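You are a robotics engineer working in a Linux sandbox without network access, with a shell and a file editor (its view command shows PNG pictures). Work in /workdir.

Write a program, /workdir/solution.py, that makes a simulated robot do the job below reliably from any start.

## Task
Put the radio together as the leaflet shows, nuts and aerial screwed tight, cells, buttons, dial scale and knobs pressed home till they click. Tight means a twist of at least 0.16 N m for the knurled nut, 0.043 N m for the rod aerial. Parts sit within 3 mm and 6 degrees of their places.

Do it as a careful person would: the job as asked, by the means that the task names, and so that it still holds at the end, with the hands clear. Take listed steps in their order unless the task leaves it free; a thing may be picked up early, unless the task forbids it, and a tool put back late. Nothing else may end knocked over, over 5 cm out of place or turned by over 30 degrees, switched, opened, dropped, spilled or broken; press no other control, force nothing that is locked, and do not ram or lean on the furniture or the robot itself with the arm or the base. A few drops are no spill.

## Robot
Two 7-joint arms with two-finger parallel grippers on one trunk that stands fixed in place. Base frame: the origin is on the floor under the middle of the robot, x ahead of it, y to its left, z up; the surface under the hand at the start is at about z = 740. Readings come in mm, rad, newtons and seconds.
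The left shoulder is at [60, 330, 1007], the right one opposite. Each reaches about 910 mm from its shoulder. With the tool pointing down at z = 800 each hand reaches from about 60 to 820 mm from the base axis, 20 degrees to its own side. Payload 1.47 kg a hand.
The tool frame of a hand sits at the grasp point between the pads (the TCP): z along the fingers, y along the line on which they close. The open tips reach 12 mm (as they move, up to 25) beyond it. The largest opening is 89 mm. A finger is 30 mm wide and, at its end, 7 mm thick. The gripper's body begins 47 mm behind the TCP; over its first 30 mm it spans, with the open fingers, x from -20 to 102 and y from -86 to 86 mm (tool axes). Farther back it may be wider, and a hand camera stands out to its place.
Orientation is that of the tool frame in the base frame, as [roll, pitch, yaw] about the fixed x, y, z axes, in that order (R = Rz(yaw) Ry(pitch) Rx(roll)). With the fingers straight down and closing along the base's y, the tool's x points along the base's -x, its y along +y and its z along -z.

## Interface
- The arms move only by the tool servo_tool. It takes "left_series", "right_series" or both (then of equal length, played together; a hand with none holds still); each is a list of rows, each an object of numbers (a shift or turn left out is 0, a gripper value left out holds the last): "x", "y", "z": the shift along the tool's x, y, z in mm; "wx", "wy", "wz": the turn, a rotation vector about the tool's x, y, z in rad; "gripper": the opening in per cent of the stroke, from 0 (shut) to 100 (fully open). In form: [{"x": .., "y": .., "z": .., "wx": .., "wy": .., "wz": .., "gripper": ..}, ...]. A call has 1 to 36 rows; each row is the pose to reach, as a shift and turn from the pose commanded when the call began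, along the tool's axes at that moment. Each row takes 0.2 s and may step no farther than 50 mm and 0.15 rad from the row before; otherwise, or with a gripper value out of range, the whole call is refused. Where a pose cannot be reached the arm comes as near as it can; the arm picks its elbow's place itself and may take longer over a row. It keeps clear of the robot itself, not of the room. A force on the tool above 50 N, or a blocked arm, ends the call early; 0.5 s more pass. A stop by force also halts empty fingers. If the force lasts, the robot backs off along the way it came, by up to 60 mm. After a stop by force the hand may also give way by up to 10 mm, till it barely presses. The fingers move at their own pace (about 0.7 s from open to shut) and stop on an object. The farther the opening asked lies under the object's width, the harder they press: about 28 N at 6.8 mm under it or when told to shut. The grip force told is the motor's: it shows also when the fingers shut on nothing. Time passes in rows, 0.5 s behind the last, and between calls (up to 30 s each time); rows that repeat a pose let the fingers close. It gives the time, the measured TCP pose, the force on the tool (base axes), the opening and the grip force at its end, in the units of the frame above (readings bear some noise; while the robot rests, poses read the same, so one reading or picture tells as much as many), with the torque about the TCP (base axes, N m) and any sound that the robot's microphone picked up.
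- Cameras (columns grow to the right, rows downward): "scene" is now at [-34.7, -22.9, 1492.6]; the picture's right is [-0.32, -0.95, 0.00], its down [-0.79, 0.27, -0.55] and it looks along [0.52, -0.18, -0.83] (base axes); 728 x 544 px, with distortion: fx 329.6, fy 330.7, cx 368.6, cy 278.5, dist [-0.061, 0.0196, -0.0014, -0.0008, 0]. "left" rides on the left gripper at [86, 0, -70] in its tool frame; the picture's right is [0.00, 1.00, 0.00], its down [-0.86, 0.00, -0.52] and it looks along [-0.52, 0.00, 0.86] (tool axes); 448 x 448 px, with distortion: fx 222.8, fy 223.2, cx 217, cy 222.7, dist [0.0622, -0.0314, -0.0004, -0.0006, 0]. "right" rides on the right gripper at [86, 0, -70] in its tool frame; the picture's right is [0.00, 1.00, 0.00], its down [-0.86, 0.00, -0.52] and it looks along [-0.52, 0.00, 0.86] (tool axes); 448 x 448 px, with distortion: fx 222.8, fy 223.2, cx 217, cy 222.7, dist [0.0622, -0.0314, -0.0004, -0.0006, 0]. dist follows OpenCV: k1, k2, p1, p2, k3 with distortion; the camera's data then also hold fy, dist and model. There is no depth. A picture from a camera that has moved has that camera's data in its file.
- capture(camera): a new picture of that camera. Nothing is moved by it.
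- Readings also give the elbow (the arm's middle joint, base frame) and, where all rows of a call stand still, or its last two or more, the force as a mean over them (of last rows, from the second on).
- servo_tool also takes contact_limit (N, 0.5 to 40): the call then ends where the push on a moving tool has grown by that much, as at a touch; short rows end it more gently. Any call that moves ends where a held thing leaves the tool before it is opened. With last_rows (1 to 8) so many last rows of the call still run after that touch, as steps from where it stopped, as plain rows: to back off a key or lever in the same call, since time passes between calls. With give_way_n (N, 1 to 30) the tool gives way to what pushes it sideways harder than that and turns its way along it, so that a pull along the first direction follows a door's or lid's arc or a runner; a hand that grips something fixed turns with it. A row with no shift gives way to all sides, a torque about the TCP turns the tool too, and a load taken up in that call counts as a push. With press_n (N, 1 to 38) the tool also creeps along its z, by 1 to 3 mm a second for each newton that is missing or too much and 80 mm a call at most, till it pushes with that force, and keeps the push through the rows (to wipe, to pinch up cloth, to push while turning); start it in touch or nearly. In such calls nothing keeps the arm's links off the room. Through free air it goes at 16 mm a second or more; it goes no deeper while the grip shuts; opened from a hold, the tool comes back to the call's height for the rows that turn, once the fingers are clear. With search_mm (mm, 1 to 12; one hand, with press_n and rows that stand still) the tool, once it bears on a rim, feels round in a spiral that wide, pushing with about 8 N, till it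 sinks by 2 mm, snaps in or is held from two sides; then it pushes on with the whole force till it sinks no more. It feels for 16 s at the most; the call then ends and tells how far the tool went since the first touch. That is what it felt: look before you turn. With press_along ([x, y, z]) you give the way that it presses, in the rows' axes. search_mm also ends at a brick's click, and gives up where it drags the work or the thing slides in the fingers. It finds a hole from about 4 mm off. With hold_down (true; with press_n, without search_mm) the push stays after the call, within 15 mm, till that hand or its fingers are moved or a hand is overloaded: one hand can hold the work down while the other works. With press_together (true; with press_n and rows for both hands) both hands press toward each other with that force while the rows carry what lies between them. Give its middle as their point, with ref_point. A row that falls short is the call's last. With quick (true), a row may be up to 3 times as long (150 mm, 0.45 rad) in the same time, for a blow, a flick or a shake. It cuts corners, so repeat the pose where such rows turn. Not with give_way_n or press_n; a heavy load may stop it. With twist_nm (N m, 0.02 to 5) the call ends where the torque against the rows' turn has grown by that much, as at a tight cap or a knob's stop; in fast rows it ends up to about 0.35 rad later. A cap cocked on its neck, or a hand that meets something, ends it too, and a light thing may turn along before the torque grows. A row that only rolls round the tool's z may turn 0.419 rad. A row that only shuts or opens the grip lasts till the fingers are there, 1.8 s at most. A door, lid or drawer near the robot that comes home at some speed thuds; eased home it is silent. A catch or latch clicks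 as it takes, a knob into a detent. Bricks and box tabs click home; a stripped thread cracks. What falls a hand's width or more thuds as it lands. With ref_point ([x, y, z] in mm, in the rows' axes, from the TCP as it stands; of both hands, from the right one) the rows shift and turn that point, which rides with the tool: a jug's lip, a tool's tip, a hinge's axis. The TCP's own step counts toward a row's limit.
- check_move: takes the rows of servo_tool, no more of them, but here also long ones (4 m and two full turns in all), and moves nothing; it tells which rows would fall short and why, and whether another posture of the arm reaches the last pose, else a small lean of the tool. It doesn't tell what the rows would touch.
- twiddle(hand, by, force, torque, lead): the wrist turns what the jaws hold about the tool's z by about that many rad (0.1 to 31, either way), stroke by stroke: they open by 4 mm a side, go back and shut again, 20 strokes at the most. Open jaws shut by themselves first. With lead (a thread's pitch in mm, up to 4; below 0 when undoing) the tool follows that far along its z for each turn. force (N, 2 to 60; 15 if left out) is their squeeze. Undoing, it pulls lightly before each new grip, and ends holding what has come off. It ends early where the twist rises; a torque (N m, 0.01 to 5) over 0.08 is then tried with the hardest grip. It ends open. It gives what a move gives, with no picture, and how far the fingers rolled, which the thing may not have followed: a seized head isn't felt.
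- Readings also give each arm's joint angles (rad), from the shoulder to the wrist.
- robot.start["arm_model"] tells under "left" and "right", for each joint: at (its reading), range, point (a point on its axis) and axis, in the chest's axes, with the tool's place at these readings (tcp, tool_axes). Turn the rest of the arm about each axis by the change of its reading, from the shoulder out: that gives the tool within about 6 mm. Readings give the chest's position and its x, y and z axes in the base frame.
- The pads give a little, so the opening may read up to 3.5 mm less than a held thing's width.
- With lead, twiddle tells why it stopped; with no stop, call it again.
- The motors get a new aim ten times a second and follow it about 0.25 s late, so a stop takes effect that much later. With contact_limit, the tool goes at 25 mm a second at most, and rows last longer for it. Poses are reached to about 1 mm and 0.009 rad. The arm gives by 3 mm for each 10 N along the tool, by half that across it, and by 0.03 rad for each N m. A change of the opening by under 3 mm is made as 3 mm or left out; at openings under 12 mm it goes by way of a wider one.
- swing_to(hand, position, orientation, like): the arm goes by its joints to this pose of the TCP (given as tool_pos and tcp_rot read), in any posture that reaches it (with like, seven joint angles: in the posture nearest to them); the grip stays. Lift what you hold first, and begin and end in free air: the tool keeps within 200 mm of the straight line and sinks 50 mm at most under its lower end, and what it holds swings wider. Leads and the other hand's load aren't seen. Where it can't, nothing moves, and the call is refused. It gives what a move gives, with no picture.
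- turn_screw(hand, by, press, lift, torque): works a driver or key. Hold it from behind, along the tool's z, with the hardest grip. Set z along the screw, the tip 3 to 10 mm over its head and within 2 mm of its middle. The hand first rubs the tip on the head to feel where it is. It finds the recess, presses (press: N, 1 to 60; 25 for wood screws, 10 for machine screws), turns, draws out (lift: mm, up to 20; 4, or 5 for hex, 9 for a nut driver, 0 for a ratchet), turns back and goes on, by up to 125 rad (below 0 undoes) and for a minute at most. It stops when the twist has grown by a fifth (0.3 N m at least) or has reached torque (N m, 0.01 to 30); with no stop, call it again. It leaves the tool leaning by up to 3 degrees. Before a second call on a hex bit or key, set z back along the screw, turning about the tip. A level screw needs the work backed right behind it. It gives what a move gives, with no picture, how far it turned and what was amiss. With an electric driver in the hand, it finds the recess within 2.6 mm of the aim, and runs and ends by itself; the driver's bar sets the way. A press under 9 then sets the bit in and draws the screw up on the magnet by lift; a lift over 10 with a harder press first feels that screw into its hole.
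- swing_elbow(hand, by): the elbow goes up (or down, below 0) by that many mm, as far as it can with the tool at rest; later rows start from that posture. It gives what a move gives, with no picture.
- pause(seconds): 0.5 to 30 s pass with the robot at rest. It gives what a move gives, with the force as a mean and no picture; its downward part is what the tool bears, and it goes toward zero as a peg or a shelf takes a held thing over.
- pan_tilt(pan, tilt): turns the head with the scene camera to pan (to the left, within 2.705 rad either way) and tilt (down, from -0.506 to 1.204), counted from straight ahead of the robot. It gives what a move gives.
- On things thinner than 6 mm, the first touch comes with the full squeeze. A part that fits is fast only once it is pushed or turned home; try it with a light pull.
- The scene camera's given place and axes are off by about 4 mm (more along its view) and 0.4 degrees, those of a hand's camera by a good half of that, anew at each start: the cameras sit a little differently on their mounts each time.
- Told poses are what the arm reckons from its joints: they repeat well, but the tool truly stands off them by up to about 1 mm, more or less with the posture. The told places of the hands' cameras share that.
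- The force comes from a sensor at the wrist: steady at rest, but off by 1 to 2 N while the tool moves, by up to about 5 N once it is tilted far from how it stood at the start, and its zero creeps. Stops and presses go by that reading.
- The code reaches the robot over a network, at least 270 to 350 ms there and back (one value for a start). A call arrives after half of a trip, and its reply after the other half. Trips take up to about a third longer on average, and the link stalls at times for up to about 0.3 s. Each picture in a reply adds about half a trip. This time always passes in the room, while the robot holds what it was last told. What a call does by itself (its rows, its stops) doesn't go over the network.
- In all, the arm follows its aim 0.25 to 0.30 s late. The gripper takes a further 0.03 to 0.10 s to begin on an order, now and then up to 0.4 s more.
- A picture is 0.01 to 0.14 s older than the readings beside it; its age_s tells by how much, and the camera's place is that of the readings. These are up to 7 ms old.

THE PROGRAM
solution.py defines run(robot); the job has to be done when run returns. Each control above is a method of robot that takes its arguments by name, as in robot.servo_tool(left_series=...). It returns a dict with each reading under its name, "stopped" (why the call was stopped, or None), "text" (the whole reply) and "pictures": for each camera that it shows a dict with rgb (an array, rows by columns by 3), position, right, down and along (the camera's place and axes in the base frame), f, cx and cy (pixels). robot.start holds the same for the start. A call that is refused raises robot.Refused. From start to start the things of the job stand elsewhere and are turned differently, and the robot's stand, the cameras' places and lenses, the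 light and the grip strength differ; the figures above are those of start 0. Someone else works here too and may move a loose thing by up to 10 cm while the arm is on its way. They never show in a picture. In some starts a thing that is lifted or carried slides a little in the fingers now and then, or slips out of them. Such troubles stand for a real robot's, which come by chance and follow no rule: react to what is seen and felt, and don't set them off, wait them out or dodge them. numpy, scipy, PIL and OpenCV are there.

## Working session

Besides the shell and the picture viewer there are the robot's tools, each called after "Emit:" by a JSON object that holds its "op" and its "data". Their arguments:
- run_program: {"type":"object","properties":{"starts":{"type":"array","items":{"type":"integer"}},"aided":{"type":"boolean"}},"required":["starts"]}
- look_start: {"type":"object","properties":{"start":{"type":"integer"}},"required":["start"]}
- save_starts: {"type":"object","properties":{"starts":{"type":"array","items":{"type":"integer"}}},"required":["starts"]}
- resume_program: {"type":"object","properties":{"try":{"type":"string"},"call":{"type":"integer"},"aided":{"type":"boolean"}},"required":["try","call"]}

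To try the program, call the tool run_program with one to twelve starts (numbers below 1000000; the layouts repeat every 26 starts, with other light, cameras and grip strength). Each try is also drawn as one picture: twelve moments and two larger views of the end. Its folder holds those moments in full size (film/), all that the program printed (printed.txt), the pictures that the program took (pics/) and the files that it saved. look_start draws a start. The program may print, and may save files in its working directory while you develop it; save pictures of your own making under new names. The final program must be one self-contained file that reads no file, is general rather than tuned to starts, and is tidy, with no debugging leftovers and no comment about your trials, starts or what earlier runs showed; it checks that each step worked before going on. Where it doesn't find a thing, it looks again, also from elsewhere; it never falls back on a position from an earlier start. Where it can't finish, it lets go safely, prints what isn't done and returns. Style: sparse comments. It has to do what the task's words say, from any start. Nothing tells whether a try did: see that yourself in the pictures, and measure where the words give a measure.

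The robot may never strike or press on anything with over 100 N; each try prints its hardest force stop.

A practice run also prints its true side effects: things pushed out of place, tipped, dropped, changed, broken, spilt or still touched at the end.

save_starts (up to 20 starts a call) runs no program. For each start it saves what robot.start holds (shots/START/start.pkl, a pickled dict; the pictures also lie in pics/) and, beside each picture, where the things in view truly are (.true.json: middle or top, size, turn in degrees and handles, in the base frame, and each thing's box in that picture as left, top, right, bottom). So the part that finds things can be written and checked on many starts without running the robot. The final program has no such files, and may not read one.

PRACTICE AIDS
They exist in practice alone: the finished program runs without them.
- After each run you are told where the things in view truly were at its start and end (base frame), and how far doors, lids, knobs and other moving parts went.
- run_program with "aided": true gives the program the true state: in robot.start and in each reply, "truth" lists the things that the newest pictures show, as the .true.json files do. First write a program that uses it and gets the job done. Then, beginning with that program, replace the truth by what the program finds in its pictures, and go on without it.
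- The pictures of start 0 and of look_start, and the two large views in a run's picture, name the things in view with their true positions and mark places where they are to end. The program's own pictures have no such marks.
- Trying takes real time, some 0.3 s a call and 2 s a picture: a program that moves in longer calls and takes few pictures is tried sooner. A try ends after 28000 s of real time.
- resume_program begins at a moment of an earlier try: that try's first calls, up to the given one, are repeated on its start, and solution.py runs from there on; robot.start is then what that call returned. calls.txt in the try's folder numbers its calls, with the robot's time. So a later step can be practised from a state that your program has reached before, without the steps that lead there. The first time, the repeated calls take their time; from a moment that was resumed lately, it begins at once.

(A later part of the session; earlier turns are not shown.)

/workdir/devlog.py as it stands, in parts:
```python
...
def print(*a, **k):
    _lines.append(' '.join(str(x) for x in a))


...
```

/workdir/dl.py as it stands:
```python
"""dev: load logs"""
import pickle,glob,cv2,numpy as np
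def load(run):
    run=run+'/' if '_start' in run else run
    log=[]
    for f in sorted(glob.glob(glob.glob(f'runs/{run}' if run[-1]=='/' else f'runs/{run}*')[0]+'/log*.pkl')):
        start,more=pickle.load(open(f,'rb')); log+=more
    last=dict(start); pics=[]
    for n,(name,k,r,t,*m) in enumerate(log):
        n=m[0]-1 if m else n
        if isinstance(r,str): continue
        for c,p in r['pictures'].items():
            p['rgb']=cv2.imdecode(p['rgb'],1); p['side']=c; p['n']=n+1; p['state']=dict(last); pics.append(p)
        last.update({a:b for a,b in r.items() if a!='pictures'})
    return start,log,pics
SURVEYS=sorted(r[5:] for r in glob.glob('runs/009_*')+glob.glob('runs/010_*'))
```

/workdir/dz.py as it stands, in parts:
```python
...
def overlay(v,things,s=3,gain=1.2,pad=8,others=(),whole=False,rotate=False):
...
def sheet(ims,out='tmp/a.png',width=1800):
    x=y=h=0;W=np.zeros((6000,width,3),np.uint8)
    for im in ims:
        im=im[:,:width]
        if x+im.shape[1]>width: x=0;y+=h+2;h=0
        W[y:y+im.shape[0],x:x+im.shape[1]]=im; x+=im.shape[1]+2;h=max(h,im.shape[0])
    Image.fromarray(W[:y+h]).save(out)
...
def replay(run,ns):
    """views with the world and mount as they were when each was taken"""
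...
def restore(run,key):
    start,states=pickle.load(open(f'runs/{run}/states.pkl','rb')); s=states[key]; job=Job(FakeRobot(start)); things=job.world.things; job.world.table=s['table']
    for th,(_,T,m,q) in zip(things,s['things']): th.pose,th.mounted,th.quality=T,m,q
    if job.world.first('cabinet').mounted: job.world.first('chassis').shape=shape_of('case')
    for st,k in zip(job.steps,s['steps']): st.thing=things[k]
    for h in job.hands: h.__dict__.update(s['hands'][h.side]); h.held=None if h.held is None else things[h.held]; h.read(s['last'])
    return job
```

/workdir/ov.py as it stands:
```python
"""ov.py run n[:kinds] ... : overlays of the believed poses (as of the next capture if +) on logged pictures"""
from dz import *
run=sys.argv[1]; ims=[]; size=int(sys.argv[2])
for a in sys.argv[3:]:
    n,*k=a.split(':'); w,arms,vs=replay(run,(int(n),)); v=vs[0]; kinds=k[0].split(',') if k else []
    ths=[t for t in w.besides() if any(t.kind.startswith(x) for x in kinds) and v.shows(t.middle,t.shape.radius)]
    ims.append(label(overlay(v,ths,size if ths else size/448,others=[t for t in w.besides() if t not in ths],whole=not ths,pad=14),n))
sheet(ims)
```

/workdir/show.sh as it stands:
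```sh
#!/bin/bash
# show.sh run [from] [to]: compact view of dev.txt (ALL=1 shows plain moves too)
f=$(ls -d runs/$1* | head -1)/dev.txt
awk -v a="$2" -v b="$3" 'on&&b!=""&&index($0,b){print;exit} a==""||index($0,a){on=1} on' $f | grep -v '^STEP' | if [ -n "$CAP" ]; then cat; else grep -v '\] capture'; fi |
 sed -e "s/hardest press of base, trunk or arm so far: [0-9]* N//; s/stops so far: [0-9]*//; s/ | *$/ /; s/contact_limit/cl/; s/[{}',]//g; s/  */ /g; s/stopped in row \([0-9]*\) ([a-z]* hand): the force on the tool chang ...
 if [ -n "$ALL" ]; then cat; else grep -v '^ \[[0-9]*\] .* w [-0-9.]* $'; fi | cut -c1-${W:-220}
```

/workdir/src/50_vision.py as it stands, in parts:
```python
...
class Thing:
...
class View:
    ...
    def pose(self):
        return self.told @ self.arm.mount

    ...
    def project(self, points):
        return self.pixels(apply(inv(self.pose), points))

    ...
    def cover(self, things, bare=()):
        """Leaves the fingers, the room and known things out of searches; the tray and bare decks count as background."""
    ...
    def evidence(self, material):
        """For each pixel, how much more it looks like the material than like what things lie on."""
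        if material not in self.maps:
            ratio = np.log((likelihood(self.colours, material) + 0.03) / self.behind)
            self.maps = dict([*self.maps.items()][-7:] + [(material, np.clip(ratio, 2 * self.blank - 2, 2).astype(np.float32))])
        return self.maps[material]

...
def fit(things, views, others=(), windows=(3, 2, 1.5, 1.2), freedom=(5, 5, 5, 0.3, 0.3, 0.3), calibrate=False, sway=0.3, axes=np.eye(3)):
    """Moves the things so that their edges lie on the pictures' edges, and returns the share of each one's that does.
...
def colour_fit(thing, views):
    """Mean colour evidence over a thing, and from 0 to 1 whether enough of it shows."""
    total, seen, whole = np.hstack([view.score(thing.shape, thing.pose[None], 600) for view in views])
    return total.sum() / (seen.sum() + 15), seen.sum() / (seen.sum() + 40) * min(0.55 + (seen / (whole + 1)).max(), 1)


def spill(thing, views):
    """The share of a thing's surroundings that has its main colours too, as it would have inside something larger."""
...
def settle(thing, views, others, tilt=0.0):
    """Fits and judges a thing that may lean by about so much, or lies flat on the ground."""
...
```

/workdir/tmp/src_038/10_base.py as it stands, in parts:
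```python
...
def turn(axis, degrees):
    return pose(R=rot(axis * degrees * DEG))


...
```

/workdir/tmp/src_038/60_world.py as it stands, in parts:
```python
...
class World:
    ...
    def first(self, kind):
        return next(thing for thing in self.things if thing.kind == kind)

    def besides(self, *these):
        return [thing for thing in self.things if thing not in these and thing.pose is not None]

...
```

Emit:
{"op": "run_program", "data": {"starts": [52,66,67,69,70,71,72,73,77]}}

```text
start 52: the program ran to its end; ended at 1844 s after 843 calls; force stops 0; side effects: none; picture: runs/038_start52/film.png
truly, at the start (base frame, mm): radio chassis middle [556.0, -286.0, 796.0], turned -90.0 degrees; transformer middle [701.0, 112.0, 755.0], turned -24.0 degrees; square speaker middle [278.0, -59.0, 750.0], turned -140.0 degrees; amplifier board middle [654.0, -13.0, 783.0], turned -90.0 degrees; tuner board middle [655.0, -89.0, 778.0], turned -90.0 degrees; ferrite rod middle [534.0, 65.0, 754.0], turned -90.0 degrees; radio cabinet middle [683.0, -545.0, 784.0], turned -123.0 degrees; control panel middle [489.0, -553.0, 750.0], turned 86.0 degrees; carrying handle middle [645.0, -295.0, 758.0], turned -90.0 degrees; radio cell middle [759.0, 71.0, 753.0], turned 39.0 degrees; radio cell middle [374.0, 96.0, 753.0], turned 59.0 degrees; radio cell middle [620.0, 113.0, 761.0], turned -40.0 degrees; knurled nut middle [710.0, -271.0, 746.0], turned 161.0 degrees; knurled nut middle [405.0, -104.0, 746.0], turned 156.0 degrees; red band button middle [602.0, -67.0, 754.0], turned -171.0 degrees; blue band button middle [460.0, -216.0, 746.0], turned -106.0 degrees
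truly, at the end (base frame, mm): radio chassis middle [553.0, -284.0, 796.0], turned -89.0 degrees; radio cabinet middle [553.0, -284.0, 790.0], turned -89.0 degrees; control panel middle [553.0, -284.0, 839.0], turned -89.0 degrees; carrying handle middle [553.0, -284.0, 856.0], turned -89.0 degrees; knurled nut middle [551.0, -209.0, 848.0], turned 153.0 degrees; knurled nut middle [554.0, -359.0, 848.0], turned 106.0 degrees; red band button middle [581.0, -229.0, 845.0], turned 158.0 degrees; blue band button middle [582.0, -281.0, 845.0], turned -79.0 degrees; volume knob middle [524.0, -224.0, 847.0], turned -169.0 degrees; tuning knob middle [526.0, -344.0, 847.0], turned 177.0 degrees; dial scale middle [525.0, -284.0, 850.0], turned -89.0 degrees; rod aerial middle [582.0, -327.0, 895.0], turned -87.0 degrees; battery carton middle [455.0, 518.0, 748.0], turned -95.0 degrees; brown return box right front ear middle [438.0, 615.0, 741.0], turned to -0.0 degrees (shut 90.0, open 0.0); earphone case middle [580.0, 513.0, 750.0], turned -90.0 degrees; brown return box right side middle [528.0, 615.0, 741.0], turned to 0.0 degrees (shut 90.0, open 0.0)
truly, parts that move: brown return box right front ear turns from 90 (shut) to 0 (open) degrees: -0 at the start, -0 to -0 on the way, -0 at the end; brown return box right side turns from 90 (shut) to 0 (open) degrees: 0 at the start, 0 to 0 on the way, 0 at the end
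20 done; speaker: the speaker has slipped out of the left hand / speaker: the speaker has slipped out of the left hand ; real 3054 cpu 99 MB 451 calls 843 in calls 2854

start 66: the program ran to its end; ended at 1625 s after 686 calls; force stops 0; side effects: none; picture: runs/038_start66/film.png
truly, at the start (base frame, mm): radio chassis middle [532.0, -344.0, 796.0], turned -97.0 degrees; transformer middle [710.0, -151.0, 751.0], turned 88.0 degrees; square speaker middle [591.0, 57.0, 758.0], turned 150.0 degrees; amplifier board middle [654.0, -13.0, 783.0], turned -90.0 degrees; tuner board middle [655.0, -89.0, 778.0], turned -90.0 degrees; ferrite rod middle [789.0, 66.0, 746.0], turned -165.0 degrees; radio cabinet middle [699.0, -588.0, 784.0], turned -107.0 degrees; control panel middle [327.0, -401.0, 750.0], turned 3.0 degrees; carrying handle middle [640.0, -331.0, 758.0], turned -92.0 degrees; radio cell middle [321.0, -151.0, 753.0], turned 145.0 degrees; radio cell middle [611.0, 193.0, 753.0], turned 39.0 degrees; radio cell middle [402.0, -228.0, 753.0], turned 163.0 degrees; knurled nut middle [697.0, -269.0, 746.0], turned -16.0 degrees; knurled nut middle [620.0, -116.0, 754.0], turned 52.0 degrees; red band button middle [355.0, 140.0, 746.0], turned -90.0 degrees; yellow band button middle [702.0, -219.0, 746.0], turned -179.0 degrees
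truly, at the end (base frame, mm): radio chassis middle [531.0, -347.0, 796.0], turned -97.0 degrees; ferrite rod middle [556.0, -349.0, 797.0], turned 83.0 degrees; radio cabinet middle [531.0, -347.0, 790.0], turned -96.0 degrees; control panel middle [531.0, -346.0, 839.0], turned -96.0 degrees; carrying handle middle [531.0, -347.0, 856.0], turned -97.0 degrees; knurled nut middle [539.0, -272.0, 848.0], turned -32.0 degrees; knurled nut middle [522.0, -421.0, 848.0], turned 40.0 degrees; red band button middle [566.0, -296.0, 845.0], turned -147.0 degrees; blue band button middle [560.0, -348.0, 845.0], turned -135.0 degrees; volume knob middle [510.0, -284.0, 847.0], turned -55.0 degrees; tuning knob middle [496.0, -403.0, 847.0], turned 40.0 degrees; dial scale middle [503.0, -343.0, 850.0], turned -97.0 degrees; rod aerial middle [555.0, -393.0, 895.0], turned -96.0 degrees; battery carton middle [455.0, 518.0, 748.0], turned -95.0 degrees; brown return box right front ear middle [438.0, 615.0, 741.0], turned to -0.0 degrees (shut 90.0, open 0.0); earphone case middle [580.0, 513.0, 750.0], turned -90.0 degrees
truly, parts that move: brown return box right front ear turns from 90 (shut) to 0 (open) degrees: -0 at the start, -0 to -0 on the way, -0 at the end
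20 done;  ; real 2746 cpu 81 MB 451 calls 686 in calls 2567

start 67: the program ran to its end; ended at 1503 s after 659 calls; force stops 0; side effects: none; picture: runs/038_start67/film.png
truly, at the start (base frame, mm): radio chassis middle [424.0, -381.0, 796.0], turned -154.0 degrees; transformer middle [675.0, 19.0, 759.0], turned -67.0 degrees; square speaker middle [705.0, -21.0, 756.0], turned -164.0 degrees; amplifier board middle [654.0, -63.0, 783.0], turned -90.0 degrees; tuner board middle [655.0, -139.0, 778.0], turned -90.0 degrees; ferrite rod middle [387.0, 93.0, 746.0], turned 22.0 degrees; radio cabinet middle [659.0, -558.0, 784.0], turned -80.0 degrees; control panel middle [474.0, -625.0, 750.0], turned -140.0 degrees; carrying handle middle [636.0, -374.0, 758.0], turned -130.0 degrees; radio cell middle [552.0, 99.0, 753.0], turned 60.0 degrees; radio cell middle [702.0, -249.0, 753.0], turned 156.0 degrees; radio cell middle [459.0, -29.0, 761.0], turned 85.0 degrees; knurled nut middle [616.0, -75.0, 754.0], turned 141.0 degrees; knurled nut middle [358.0, -121.0, 746.0], turned 66.0 degrees; red band button middle [566.0, 32.0, 754.0], turned -58.0 degrees; yellow band button middle [503.0, -7.0, 754.0], turned 75.0 degrees
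truly, at the end (base frame, mm): radio chassis middle [421.0, -379.0, 796.0], turned -158.0 degrees; square speaker middle [447.0, -342.0, 780.0], turned -158.0 degrees; amplifier board middle [383.0, -387.0, 786.0], turned -158.0 degrees; tuner board middle [372.0, -364.0, 781.0], turned -158.0 degrees; radio cabinet middle [422.0, -379.0, 790.0], turned -158.0 degrees; control panel middle [422.0, -379.0, 839.0], turned -158.0 degrees; carrying handle middle [422.0, -380.0, 856.0], turned -158.0 degrees; knurled nut middle [352.0, -408.0, 848.0], turned 95.0 degrees; knurled nut middle [491.0, -351.0, 848.0], turned 19.0 degrees; red band button middle [483.0, -386.0, 845.0], turned -126.0 degrees; yellow band button middle [459.0, -396.0, 845.0], turned -39.0 degrees; blue band button middle [435.0, -405.0, 845.0], turned 126.0 degrees; volume knob middle [467.0, -331.0, 847.0], turned 31.0 degrees; tuning knob middle [356.0, -376.0, 847.0], turned 94.0 degrees; dial scale middle [412.0, -353.0, 850.0], turned -158.0 degrees; rod aerial middle [392.0, -423.0, 895.0], turned -104.0 degrees
20 done;  ; real 2698 cpu 69 MB 451 calls 659 in calls 2538

start 69: the program ran to its end; ended at 1784 s after 783 calls; force stops 0; side effects: none; picture: runs/038_start69/film.png
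truly, at the start (base frame, mm): radio chassis middle [357.0, -366.0, 796.0], turned -8.0 degrees; transformer middle [406.0, -64.0, 751.0], turned -4.0 degrees; square speaker middle [703.0, 40.0, 756.0], turned -169.0 degrees; amplifier board middle [662.0, -23.0, 783.0], turned -88.0 degrees; tuner board middle [666.0, -99.0, 778.0], turned -88.0 degrees; ferrite rod middle [496.0, 29.0, 754.0], turned 178.0 degrees; radio cabinet middle [638.0, -618.0, 784.0], turned 82.0 degrees; control panel middle [392.0, -533.0, 750.0], turned -142.0 degrees; carrying handle middle [641.0, -388.0, 758.0], turned 171.0 degrees; radio cell middle [521.0, -204.0, 757.0], turned 110.0 degrees; radio cell middle [556.0, 197.0, 753.0], turned -8.0 degrees; radio cell middle [491.0, -304.0, 753.0], turned -122.0 degrees; knurled nut middle [374.0, -267.0, 746.0], turned 128.0 degrees; knurled nut middle [457.0, -125.0, 750.0], turned 47.0 degrees; red band button middle [520.0, -363.0, 746.0], turned -41.0 degrees; yellow band button middle [716.0, -142.0, 748.0], turned -88.0 degrees
truly, at the end (base frame, mm): radio chassis middle [352.0, -373.0, 796.0], turned -22.0 degrees; radio cabinet middle [352.0, -373.0, 790.0], turned -22.0 degrees; control panel middle [352.0, -373.0, 839.0], turned -22.0 degrees; carrying handle middle [352.0, -373.0, 856.0], turned 158.0 degrees; knurled nut middle [282.0, -345.0, 848.0], turned 38.0 degrees; knurled nut middle [421.0, -401.0, 848.0], turned -40.0 degrees; red band button middle [313.0, -325.0, 845.0], turned 32.0 degrees; yellow band button middle [337.0, -335.0, 845.0], turned -100.0 degrees; blue band button middle [361.0, -345.0, 845.0], turned 168.0 degrees; volume knob middle [286.0, -376.0, 847.0], turned -1.0 degrees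; tuning knob middle [397.0, -421.0, 847.0], turned 92.0 degrees; dial scale middle [342.0, -398.0, 850.0], turned -21.0 degrees; rod aerial middle [404.0, -362.0, 895.0], turned -114.0 degrees; battery carton middle [455.0, 518.0, 748.0], turned -95.0 degrees; brown return box right front ear middle [438.0, 615.0, 741.0], turned to -0.0 degrees (shut 90.0, open 0.0); earphone case middle [580.0, 513.0, 750.0], turned -90.0 degrees
truly, parts that move: brown return box right front ear turns from 90 (shut) to 0 (open) degrees: -0 at the start, -0 to -0 on the way, -0 at the end
20 done; tuning knob: the left hand cannot reach [ 284. -253.  814.] ; real 2976 cpu 91 MB 451 calls 783 in calls 2793

start 70: the program ran to its end; ended at 1658 s after 852 calls; force stops 0; side effects: none; picture: runs/038_start70/film.png
truly, at the start (base frame, mm): radio chassis middle [590.0, -322.0, 796.0], turned -89.0 degrees; transformer middle [358.0, -129.0, 751.0], turned -108.0 degrees; square speaker middle [753.0, 112.0, 756.0], turned 66.0 degrees; amplifier board middle [704.0, -13.0, 783.0], turned -90.0 degrees; tuner board middle [705.0, -89.0, 778.0], turned -90.0 degrees; ferrite rod middle [536.0, -181.0, 746.0], turned 2.0 degrees; radio cabinet middle [715.0, -612.0, 784.0], turned -48.0 degrees; control panel middle [436.0, -558.0, 750.0], turned -21.0 degrees; carrying handle middle [704.0, -369.0, 758.0], turned -109.0 degrees; radio cell middle [508.0, 15.0, 761.0], turned -128.0 degrees; radio cell middle [613.0, 218.0, 753.0], turned -37.0 degrees; radio cell middle [536.0, 95.0, 761.0], turned -4.0 degrees; knurled nut middle [386.0, -372.0, 746.0], turned -144.0 degrees; knurled nut middle [401.0, -197.0, 746.0], turned -166.0 degrees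; red band button middle [765.0, -12.0, 746.0], turned -174.0 degrees; yellow band button middle [494.0, -230.0, 746.0], turned -175.0 degrees
truly, at the end (base frame, mm): radio chassis middle [590.0, -322.0, 796.0], turned -89.0 degrees; transformer middle [565.0, -286.0, 757.0], turned -53.0 degrees; square speaker middle [753.0, 112.0, 756.0], turned 66.0 degrees; amplifier board middle [704.0, -13.0, 783.0], turned -90.0 degrees; tuner board middle [705.0, -89.0, 778.0], turned -90.0 degrees; ferrite rod middle [536.0, -181.0, 746.0], turned 2.0 degrees; radio cabinet middle [480.0, -838.0, 784.0], turned 74.0 degrees; control panel middle [389.0, -509.0, 750.0], turned 30.0 degrees; carrying handle middle [704.0, -369.0, 758.0], turned -109.0 degrees; radio cell middle [508.0, 15.0, 761.0], turned -128.0 degrees; radio cell middle [613.0, 218.0, 753.0], turned -37.0 degrees; radio cell middle [536.0, 95.0, 761.0], turned -4.0 degrees; knurled nut middle [386.0, -372.0, 746.0], turned -144.0 degrees; knurled nut middle [401.0, -197.0, 746.0], turned -166.0 degrees; yellow band button middle [494.0, -230.0, 746.0], turned -175.0 degrees; blue band button middle [703.0, -241.0, 746.0], turned 143.0 degrees
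0 done; transformer: the transformer has slipped out of the right hand / transformer: the fingers found 0.0 mm, not the transformer / transformer: the fingers found 0.0 mm, not the transformer / transformer: the right hand cannot reach [ 756. -582.  828.] / transformer: the cabinet has slipped out of the right hand / transformer: the panel has slipped out of the right hand / transformer: the transformer d ; real 1639 cpu 229 MB 452 calls 852 in calls 1322

start 71: the program ran to its end; ended at 1525 s after 655 calls; force stops 0; side effects: none; picture: runs/038_start71/film.png
truly, at the start (base frame, mm): radio chassis middle [516.0, -303.0, 796.0], turned 83.0 degrees; transformer middle [478.0, 182.0, 751.0], turned -86.0 degrees; square speaker middle [724.0, 101.0, 750.0], turned -80.0 degrees; amplifier board middle [654.0, -13.0, 783.0], turned -90.0 degrees; tuner board middle [655.0, -89.0, 778.0], turned -90.0 degrees; ferrite rod middle [735.0, -5.0, 746.0], turned 108.0 degrees; radio cabinet middle [768.0, -562.0, 784.0], turned -146.0 degrees; control panel middle [451.0, -625.0, 750.0], turned 177.0 degrees; carrying handle middle [393.0, -352.0, 758.0], turned 62.0 degrees; radio cell middle [464.0, -167.0, 761.0], turned -87.0 degrees; radio cell middle [353.0, -150.0, 753.0], turned -103.0 degrees; radio cell middle [376.0, -110.0, 753.0], turned 113.0 degrees; knurled nut middle [685.0, 174.0, 746.0], turned 160.0 degrees; knurled nut middle [735.0, -258.0, 746.0], turned -6.0 degrees; red band button middle [607.0, -171.0, 754.0], turned -167.0 degrees; yellow band button middle [492.0, -106.0, 754.0], turned -49.0 degrees
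truly, at the end (base frame, mm): radio chassis middle [515.0, -310.0, 796.0], turned 83.0 degrees; radio cabinet middle [516.0, -309.0, 790.0], turned 83.0 degrees; control panel middle [515.0, -310.0, 839.0], turned 83.0 degrees; carrying handle middle [515.0, -309.0, 856.0], turned 83.0 degrees; knurled nut middle [525.0, -235.0, 848.0], turned 87.0 degrees; knurled nut middle [506.0, -384.0, 848.0], turned -28.0 degrees; red band button middle [480.0, -360.0, 845.0], turned -179.0 degrees; yellow band button middle [483.0, -334.0, 845.0], turned -81.0 degrees; blue band button middle [486.0, -308.0, 845.0], turned 75.0 degrees; volume knob middle [536.0, -373.0, 847.0], turned 79.0 degrees; tuning knob middle [551.0, -254.0, 847.0], turned 11.0 degrees; dial scale middle [543.0, -313.0, 850.0], turned 83.0 degrees; rod aerial middle [492.0, -262.0, 895.0], turned -79.0 degrees; battery carton middle [455.0, 518.0, 748.0], turned -95.0 degrees; brown return box right front ear middle [438.0, 615.0, 741.0], turned to -0.0 degrees (shut 90.0, open 0.0); earphone case middle [580.0, 513.0, 750.0], turned -90.0 degrees
truly, parts that move: brown return box right front ear turns from 90 (shut) to 0 (open) degrees: -0 at the start, -0 to -0 on the way, -0 at the end
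20 done;  ; real 2631 cpu 79 MB 453 calls 655 in calls 2460

start 72: the program ran to its end; ended at 1597 s after 716 calls; force stops 0; side effects: none; picture: runs/038_start72/film.png
truly, at the start (base frame, mm): radio chassis middle [439.0, -325.0, 796.0], turned 38.0 degrees; transformer middle [366.0, -11.0, 751.0], turned -158.0 degrees; square speaker middle [541.0, -171.0, 758.0], turned -164.0 degrees; amplifier board middle [654.0, -13.0, 783.0], turned -90.0 degrees; tuner board middle [655.0, -89.0, 778.0], turned -90.0 degrees; ferrite rod middle [476.0, 106.0, 754.0], turned -68.0 degrees; radio cabinet middle [642.0, -558.0, 784.0], turned -173.0 degrees; control panel middle [431.0, -566.0, 750.0], turned 72.0 degrees; carrying handle middle [647.0, -275.0, 758.0], turned -87.0 degrees; radio cell middle [559.0, 200.0, 753.0], turned 12.0 degrees; radio cell middle [374.0, -175.0, 753.0], turned -120.0 degrees; radio cell middle [697.0, -299.0, 753.0], turned -120.0 degrees; knurled nut middle [390.0, 72.0, 746.0], turned -141.0 degrees; knurled nut middle [376.0, -66.0, 746.0], turned 165.0 degrees; red band button middle [415.0, -84.0, 746.0], turned 164.0 degrees; yellow band button middle [711.0, -100.0, 746.0], turned -105.0 degrees
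truly, at the end (base frame, mm): radio chassis middle [436.0, -323.0, 796.0], turned 37.0 degrees; radio cabinet middle [437.0, -322.0, 790.0], turned 37.0 degrees; control panel middle [437.0, -323.0, 839.0], turned 36.0 degrees; carrying handle middle [437.0, -322.0, 856.0], turned -143.0 degrees; knurled nut middle [496.0, -278.0, 848.0], turned 155.0 degrees; knurled nut middle [376.0, -367.0, 848.0], turned 80.0 degrees; red band button middle [376.0, -331.0, 845.0], turned 72.0 degrees; yellow band button middle [397.0, -316.0, 845.0], turned 40.0 degrees; blue band button middle [418.0, -300.0, 845.0], turned -89.0 degrees; volume knob middle [405.0, -381.0, 847.0], turned -72.0 degrees; tuning knob middle [502.0, -309.0, 847.0], turned 47.0 degrees; dial scale middle [453.0, -345.0, 850.0], turned 36.0 degrees; rod aerial middle [455.0, -273.0, 895.0], turned -97.0 degrees; battery carton middle [455.0, 518.0, 748.0], turned -95.0 degrees; brown return box right front ear middle [438.0, 615.0, 741.0], turned to -0.0 degrees (shut 90.0, open 0.0); earphone case middle [580.0, 513.0, 750.0], turned -90.0 degrees
truly, parts that move: brown return box right front ear turns from 90 (shut) to 0 (open) degrees: -0 at the start, -0 to -0 on the way, -0 at the end
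20 done; handle: the handle has slipped out of the right hand / volume knob: the volume knob has slipped out of the left hand ; real 2821 cpu 76 MB 450 calls 716 in calls 2646

start 73: the program ran to its end; ended at 1714 s after 753 calls; force stops 0; side effects: none; picture: runs/038_start73/film.png
truly, at the start (base frame, mm): radio chassis middle [490.0, -260.0, 796.0], turned 179.0 degrees; transformer middle [702.0, -76.0, 755.0], turned -146.0 degrees; square speaker middle [369.0, -89.0, 750.0], turned -161.0 degrees; amplifier board middle [654.0, -13.0, 783.0], turned -90.0 degrees; tuner board middle [655.0, -89.0, 778.0], turned -90.0 degrees; ferrite rod middle [822.0, 122.0, 746.0], turned -176.0 degrees; radio cabinet middle [670.0, -639.0, 784.0], turned -72.0 degrees; control panel middle [432.0, -587.0, 750.0], turned 5.0 degrees; carrying handle middle [626.0, -321.0, 758.0], turned -88.0 degrees; radio cell middle [363.0, -4.0, 753.0], turned -83.0 degrees; radio cell middle [589.0, 212.0, 753.0], turned 94.0 degrees; radio cell middle [490.0, -385.0, 753.0], turned -174.0 degrees; knurled nut middle [638.0, 109.0, 754.0], turned -55.0 degrees; knurled nut middle [390.0, -394.0, 746.0], turned 103.0 degrees; red band button middle [634.0, 68.0, 754.0], turned 21.0 degrees; yellow band button middle [364.0, -187.0, 746.0], turned 80.0 degrees
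truly, at the end (base frame, mm): radio chassis middle [492.0, -258.0, 796.0], turned 177.0 degrees; radio cabinet middle [492.0, -258.0, 790.0], turned 177.0 degrees; control panel middle [492.0, -259.0, 839.0], turned 177.0 degrees; carrying handle middle [492.0, -259.0, 856.0], turned -3.0 degrees; knurled nut middle [417.0, -254.0, 848.0], turned -159.0 degrees; knurled nut middle [567.0, -262.0, 848.0], turned 101.0 degrees; red band button middle [545.0, -290.0, 845.0], turned 130.0 degrees; yellow band button middle [519.0, -289.0, 845.0], turned -101.0 degrees; blue band button middle [493.0, -288.0, 845.0], turned 24.0 degrees; volume knob middle [553.0, -233.0, 847.0], turned -29.0 degrees; tuning knob middle [434.0, -228.0, 847.0], turned -180.0 degrees; dial scale middle [494.0, -231.0, 850.0], turned 177.0 degrees; rod aerial middle [447.0, -285.0, 895.0], turned -97.0 degrees; battery carton middle [455.0, 518.0, 748.0], turned -95.0 degrees; brown return box right front ear middle [438.0, 615.0, 741.0], turned to -0.0 degrees (shut 90.0, open 0.0); earphone case middle [580.0, 513.0, 750.0], turned -90.0 degrees
truly, parts that move: brown return box right front ear turns from 90 (shut) to 0 (open) degrees: -0 at the start, -0 to -0 on the way, -0 at the end
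20 done;  ; real 2912 cpu 92 MB 451 calls 753 in calls 2733

start 77: the program ran to its end; ended at 1586 s after 688 calls; force stops 0; side effects: none; picture: runs/038_start77/film.png
truly, at the start (base frame, mm): radio chassis middle [542.0, -290.0, 796.0], turned 98.0 degrees; transformer middle [551.0, 18.0, 759.0], turned 142.0 degrees; square speaker middle [832.0, 93.0, 750.0], turned -45.0 degrees; amplifier board middle [654.0, -13.0, 783.0], turned -90.0 degrees; tuner board middle [655.0, -89.0, 778.0], turned -90.0 degrees; ferrite rod middle [403.0, -251.0, 746.0], turned -41.0 degrees; radio cabinet middle [756.0, -553.0, 784.0], turned 33.0 degrees; control panel middle [466.0, -598.0, 750.0], turned 125.0 degrees; carrying handle middle [638.0, -348.0, 758.0], turned -87.0 degrees; radio cell middle [724.0, -214.0, 753.0], turned 147.0 degrees; radio cell middle [392.0, 81.0, 753.0], turned 58.0 degrees; radio cell middle [476.0, -4.0, 761.0], turned -63.0 degrees; knurled nut middle [491.0, 126.0, 750.0], turned 96.0 degrees; knurled nut middle [376.0, -330.0, 746.0], turned -69.0 degrees; red band button middle [370.0, -68.0, 746.0], turned 100.0 degrees; yellow band button middle [728.0, 121.0, 746.0], turned 160.0 degrees
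truly, at the end (base frame, mm): radio chassis middle [550.0, -289.0, 796.0], turned 91.0 degrees; radio cabinet middle [550.0, -289.0, 790.0], turned 91.0 degrees; control panel middle [550.0, -289.0, 839.0], turned 91.0 degrees; carrying handle middle [551.0, -289.0, 856.0], turned -89.0 degrees; knurled nut middle [549.0, -214.0, 848.0], turned -159.0 degrees; knurled nut middle [551.0, -364.0, 848.0], turned -85.0 degrees; red band button middle [522.0, -343.0, 845.0], turned 59.0 degrees; yellow band button middle [522.0, -317.0, 845.0], turned 88.0 degrees; blue band button middle [522.0, -291.0, 845.0], turned 88.0 degrees; volume knob middle [580.0, -348.0, 847.0], turned -60.0 degrees; tuning knob middle [577.0, -228.0, 847.0], turned -175.0 degrees; dial scale middle [578.0, -288.0, 850.0], turned 91.0 degrees; rod aerial middle [521.0, -245.0, 895.0], turned -101.0 degrees; battery carton middle [455.0, 518.0, 748.0], turned -95.0 degrees; brown return box right front ear middle [438.0, 615.0, 741.0], turned to -0.0 degrees (shut 90.0, open 0.0); earphone case middle [580.0, 513.0, 750.0], turned -90.0 degrees
truly, parts that move: brown return box right front ear turns from 90 (shut) to 0 (open) degrees: -0 at the start, -0 to -0 on the way, -0 at the end
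20 done;  ; real 2917 cpu 74 MB 452 calls 688 in calls 2763
```

```bash
cd /workdir && grep -n survey runs/038_start70/dev.txt | cut -c1-1100; W=160 ./show.sh 038_start70 "=== 0" | head -70
```

```text
28:survey tray 0.59 [621, -25, 760] | leaflet 0.00 [892, -271, 872] | cabinet 0.72 [715, -611, 784] | panel 0.70 [437, -556, 750] | chassis 0.55 [591, -320, 797] | handle 0.64 [706, -366, 758] | cell 0.75 [614, 220, 752] | cell 0.74 [509, 17, 760] | cell 0.71 [537, 97, 760] | rod 0.63 [537, -178, 746] | speaker 0.68 [754, 114, 756] | amplifier 0.46 [704, -11, 783] | tuner 0.41 [704, -87, 778] | dial scale 0.72 [585, -39, 759] | nut 0.66 [402, -195, 747] | nut 0.63 [386, -370, 747] | red button 0.62 [766, -10, 746] | blue button 0.71 [704, -239, 746] | yellow button 0.78 [494, -227, 746] | tuning knob 0.63 [462, -391, 748] | volume knob 0.49 [413, -99, 748] | transformer 0.51 [359, -127, 751] | aerial 0.51 [709, -146, 802]
=== 0 transformer at call 36
 locate transformer True 0.7 [358.24 -129.4 750.9] moved [-0.4 -2.73 0.] tilt 0.0 
 load kept 0.03 SLID 0.14 [-0.01 0.01 3.17 0.01 0.01 0.01]
 radio 0.6 [0.1 0.35 -0.27 0.51]
 [52] 119.2 servo r 1 [590.6 -276.1 906.4] F [-0.2 0.0 -0.2] w 0.0 stopped in row 1 (right hand): the held thing left the tool the measured one
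transformer: the transformer has slipped out of the right hand
 locate transformer True 0.36 [553.68 -257.86 763.6] moved [-37.11 22.74 2.87] tilt 74.8 BARE
 fetch transformer 
 tight [7. 7. 7. 7. 7. 7. 7. 7. 4.]
 locate transformer False
 locate transformer False
 locate transformer True 0.55 [603.49 -187.57 764.14] moved [49.82 70.28 3.41] tilt 43.6 BARE
 locate transformer False
 locate transformer False
 locate transformer False
 locate transformer False
 locate transformer False
 locate transformer True 0.42 [754.89 -559.29 755.78] moved [3.67 38.32 5.78] tilt 29.7 
 locate transformer True 0.36 [768.16 -486.14 760.25] moved [13.27 73.15 4.47] tilt 100.6 
 fetch transformer 
 locate transformer False
 locate transformer False
 locate transformer True 0.35 [767.31 -497.15 750.9] moved [-0.85 -11.01 0.9] tilt 0.0 
 locate transformer True 0.44 [767.45 -500.66 756.36] moved [-0.71 -14.52 6.36] tilt 55.8 BARE
 locate transformer False
 locate transformer False
 locate transformer True 0.46 [764.71 -520.88 756.44] moved [-2.74 -20.23 6.44] tilt 40.9 
 locate transformer False
 locate transformer True 0.38 [762.51 -563.65 754.67] moved [-2.2 -42.76 -1.76] tilt 77.3 
 fetch cabinet 
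 locate cabinet True 0.8 [714.94 -612.67 784.] moved [-0.42 -2.17 0.] tilt 0.0 
 [143] 291.1 servo r 8 cl: 2.5 [586.1 -750.7 835.0] F [-0.3 0.2 -0.2] w 3.2 TOUCH 8
 fetch transformer 
 locate transformer False
 locate transformer False
 locate transformer True 0.43 [761.36 -575.76 754.1] moved [-1.15 -12.12 4.1] tilt 80.5 
 locate transformer False
 locate transformer False
 locate transformer True 0.45 [759.86 -582.67 756.48] moved [-1.5 -6.91 6.48] tilt 42.7 
 locate transformer False
 locate transformer False
 locate transformer True 0.47 [760.51 -580.07 756.49] moved [0.65 2.6 6.49] tilt 42.7 
 locate transformer False
transformer: the fingers found 0.0 mm not the transformer
 locate transformer True 0.47 [760.85 -577.99 757.24] moved [0.34 2.08 7.24] tilt 42.7 
 fetch transformer 
 locate transformer False
 locate transformer False
 locate transformer True 0.46 [761.34 -576.42 758.19] moved [0.49 1.57 8.19] tilt 42.7 
 locate transformer False
transformer: the fingers found 0.0 mm not the transformer
 locate transformer True 0.47 [761.56 -575.33 757.86] moved [0.22 1.09 7.86] tilt 42.8 
 fetch transformer 
transformer: the right hand cannot reach [756. -582. 828.]
 locate transformer True 0.36 [603.8 -788.72 754.07] moved [33.4 41.56 4.07] tilt 13.0 
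 fetch transformer 
 locate transformer False
 fetch cabinet 
 locate cabinet True 0.62 [630.16 -751.21 784.05] moved [0.16 -1.21 0.05] tilt 0.0 
 [249] swing_to REFUSED it found no way there; nothing moved
 [251] 479.7 servo r 20 [400.4 -774.1 924.6] F [-0.4 -0.2 -0.1] w 0.0 stopped in row 15 (right hand): the held thing left the tool the measured one
transformer: the cabinet has slipped out of the right hand
 locate transformer True 0.41 [549.37 -767.31 765.08] moved [-54.43 21.41 15.08] tilt 0.0 
 fetch transformer 
 locate transformer False
 locate transformer False
 locate transformer False
 locate transformer False
 locate transformer False
 locate transformer False
```

```bash
cd /workdir && CAP=1 ALL=1 W=110 ./show.sh 038_start70 "[44]" "[80]" | grep -v "swing\|servo r [0-9]* \[" ; python3 ov.py 038_start70 600 51 $(CAP=1 ./show.sh 038_start70 "[53]" "[80]" | grep capture | head -5 | sed 's/.*\[\(.*\)\].*/\1/')
```

```text
 [44] 105.2 servo r 1 g31 [356.8 -133.6 807.7] F [-0.4 0.0 0.1] w 30.7 
 [45] 107.3 servo r 6 cl: 5 [356.8 -133.6 779.0] F [-0.3 -0.1 0.2] w 30.7 
 [46] 109.3 servo r 2 g0 [356.7 -133.6 779.1] F [-0.4 0.0 0.2] w 12.8 
 [51] capture right
 load kept 0.03 SLID 0.14 [-0.01 0.01 3.17 0.01 0.01 0.01]
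 radio 0.6 [0.1 0.35 -0.27 0.51]
 [53] 120.8 pause r seconds: 0.8 [590.6 -276.1 906.4] F [-0.3 0.1 -0.1] w 0.0 
transformer: the transformer has slipped out of the right hand
 [55] capture right
 locate transformer True 0.36 [553.68 -257.86 763.6] moved [-37.11 22.74 2.87] tilt 74.8 BARE
 fetch transformer 
 [56] 128.8 servo r 1 g31 [591.1 -287.1 933.6] F [-0.5 0.0 0.1] w 30.7 
 [59] capture right
 tight [7. 7. 7. 7. 7. 7. 7. 7. 4.]
 [61] 138.3 servo r 2 cl: 6 [565.8 -270.0 833.6] F [-0.4 -0.2 0.1] w 30.7 
 [62] capture right
 locate transformer False
 locate transformer False
 [65] capture right
 locate transformer True 0.55 [603.49 -187.57 764.14] moved [49.82 70.28 3.41] tilt 43.6 BARE
 [68] capture right
 [70] capture right
 locate transformer False
 locate transformer False
 [73] capture right
 locate transformer False
 [75] capture right
 locate transformer False
 [77] capture right
 locate transformer False
 [79] capture right
```

View /workdir/tmp/a.png

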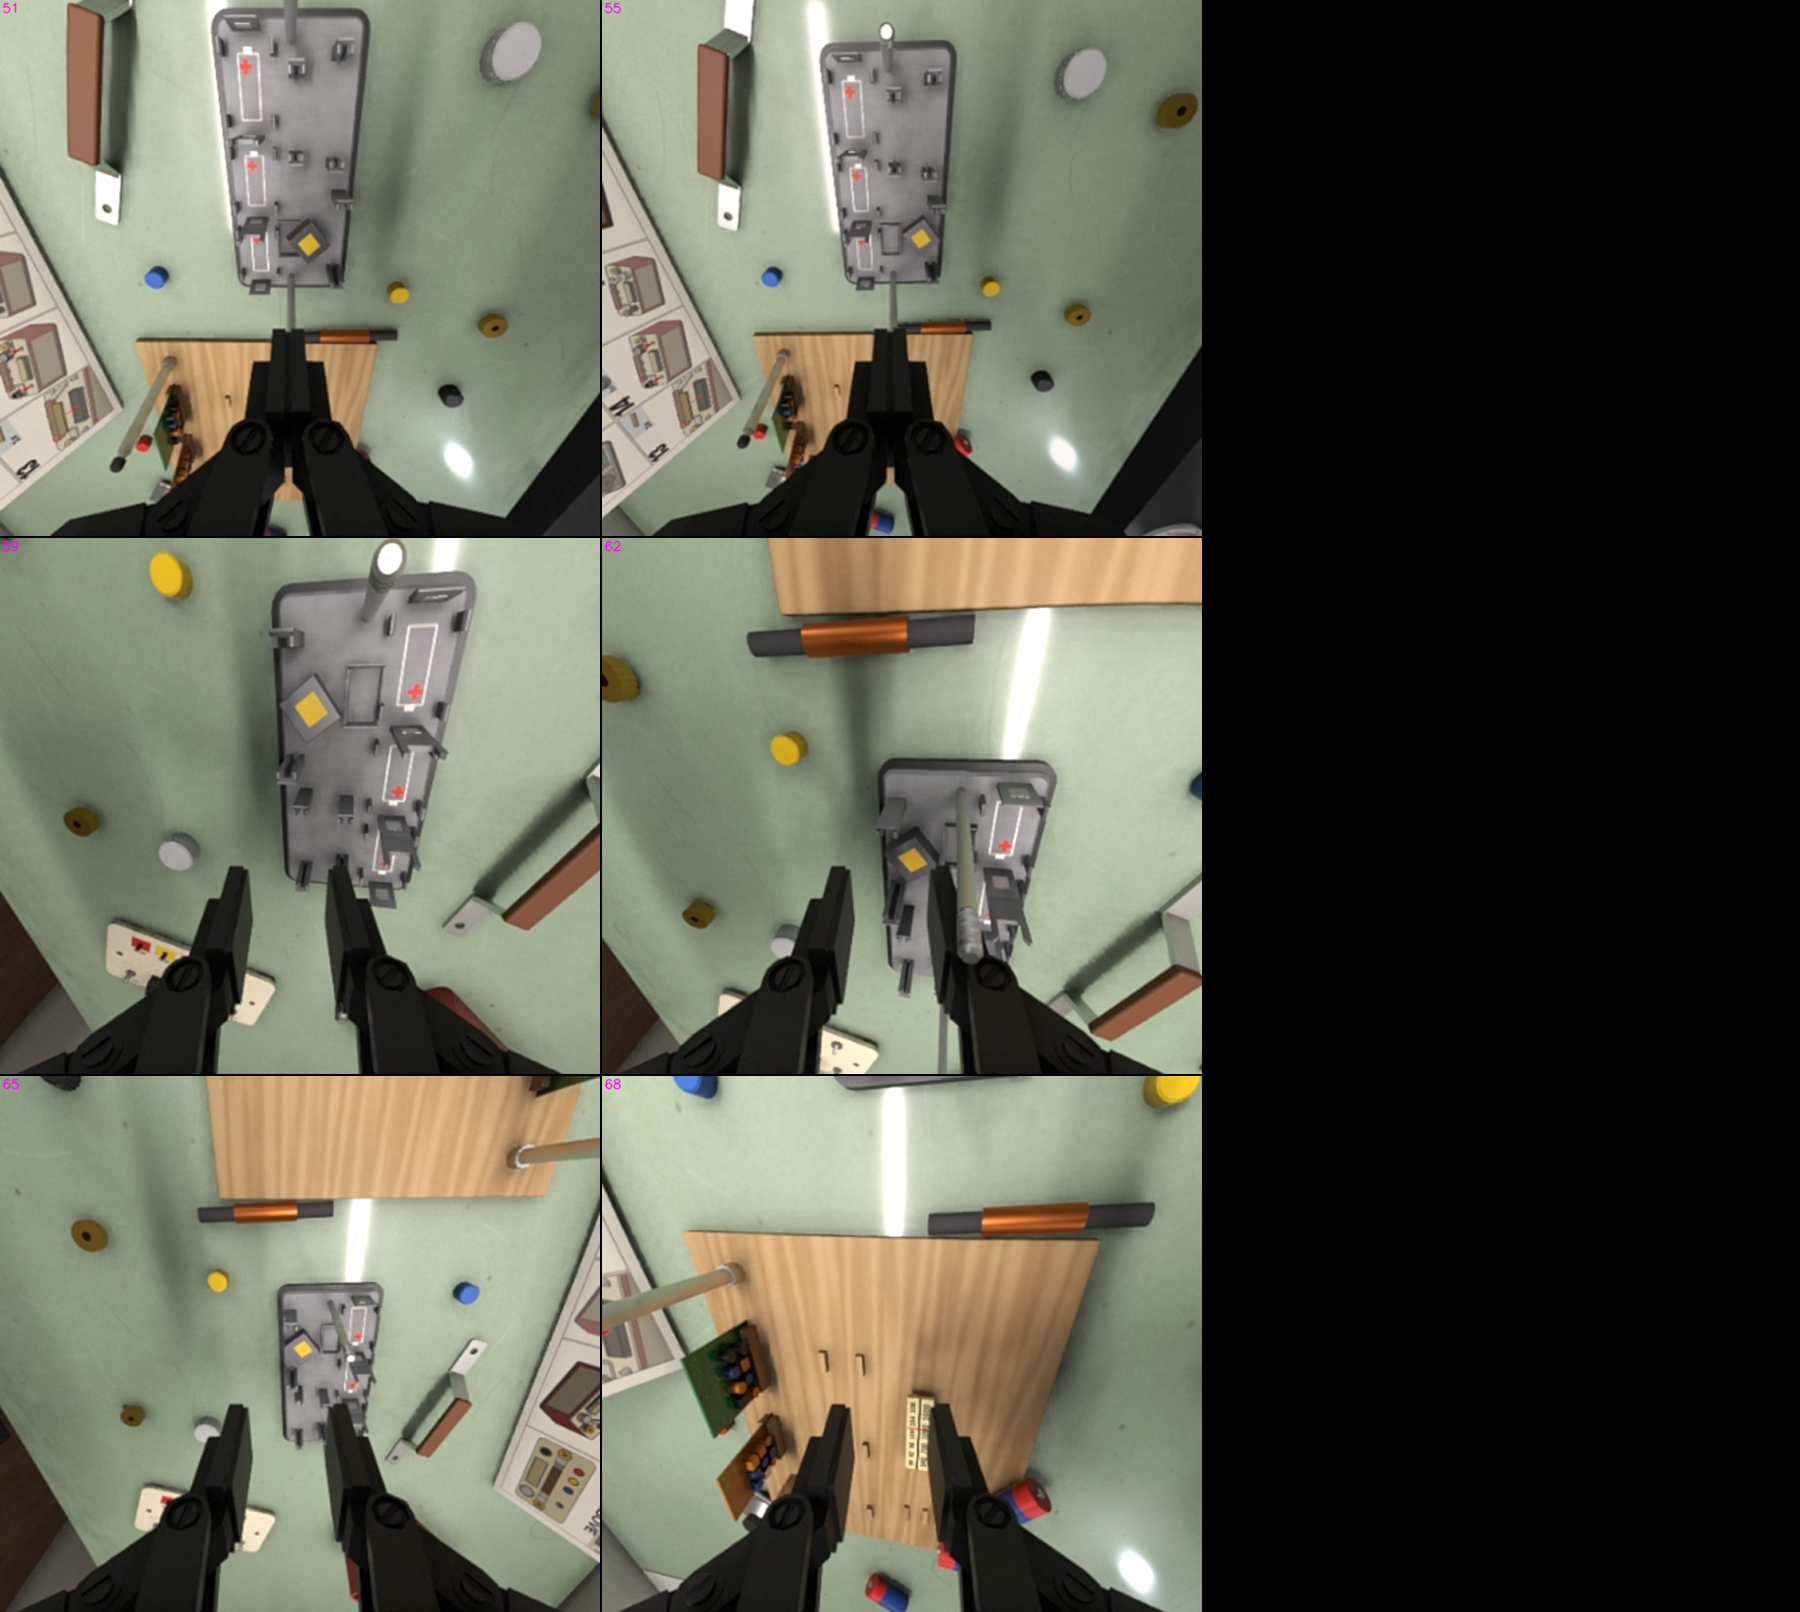

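```bash
cd /workdir && cat > g1.py <<'E'
from dz import *
run='038_start70'
job=restore(run,'0r1'); w,arms,vs=replay(run,(55,59,62,65)); w.table=job.world.table
th=w.first('transformer'); ch=w.first('chassis')
T0=pose((565,-286,757.5))@turn(Z,-53)@turn(X,90)@pose(-th.shape.middle)
ims=[]
for sel in ([0],[1],[2],[3],[1,2],[0,3],[0,1,3]):
    V=[vs[k] for k in sel]
    for v in V: v.cover(w.besides(th),[ch])
    best=max((settle(Thing('transformer',pose((565,-286,757.5))@turn(Z,a)@turn(X,90)@pose(-th.shape.middle)),V,w.besides(th)) for a in (-53,37)),key=lambda t:t.quality)
    e=fit([Thing('transformer',best.pose)],V,w.besides(th))[0]
    print([v.n for v in V],'true q',round(best.quality,2),'edges',round(e,2),'colour',np.round(colour_fit(best,V),2),'spill',round(spill(best,V),2),best.middle)
    if len(sel)==1:
        ims.append(overlay(V[0],[best],300,pad=30))
        c=V[0].project(best.middle).astype(int)
        for m in ('iron','yellow'):
            ev=V[0].evidence(m)[max(c[1]-50,0):c[1]+50,c[0]-50:c[0]+50]; ims.append(np.dstack([cv2.resize(((ev+2)*63).astype(np.uint8),(290,290),interpolation=0)]*3))
sheet(ims)
E
python3 g1.py; cat mkdrop.py | head -60
```

```text
[55] true q 0.25 edges 0.61 colour [0.04 0.92] spill 0.06 [ 565.9  -285.29  757.53]
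[59] true q 0.15 edges 0.71 colour [-0.38  0.97] spill 0.07 [ 565.17 -286.24  755.95]
[62] true q 0.46 edges 0.62 colour [0.85 0.96] spill 0.13 [ 565.14 -285.85  757.34]
[65] true q 0.21 edges 0.57 colour [-0.1   0.92] spill 0.07 [ 565.25 -285.28  757.5 ]
[59, 62] true q 0.28 edges 0.58 colour [0.15 0.98] spill 0.09 [ 565.24 -286.25  756.61]
[55, 65] true q 0.25 edges 0.59 colour [-0.02  0.96] spill 0.06 [ 565.55 -285.3   757.4 ]
[55, 59, 65] true q 0.18 edges 0.58 colour [-0.23  0.98] spill 0.07 [ 565.37 -285.78  756.66]
"""mkdrop.py start:kinds ... -> tmp/drop.py ; kinds comma separated prefixes or 'all' / 'small'"""
import sys,pickle
spec={}
for a in sys.argv[1:]:
    s,k=a.split(':'); st=pickle.load(open(f'shots/{s}/start.pkl','rb')); spec[tuple(st['right_tool_pos']+st['left_tool_pos'])]=(int(s),k.split(','))
open('tmp/drop.py','w').write(f'\nSPEC = {spec!r}\n'+open('e8.py').read())
```

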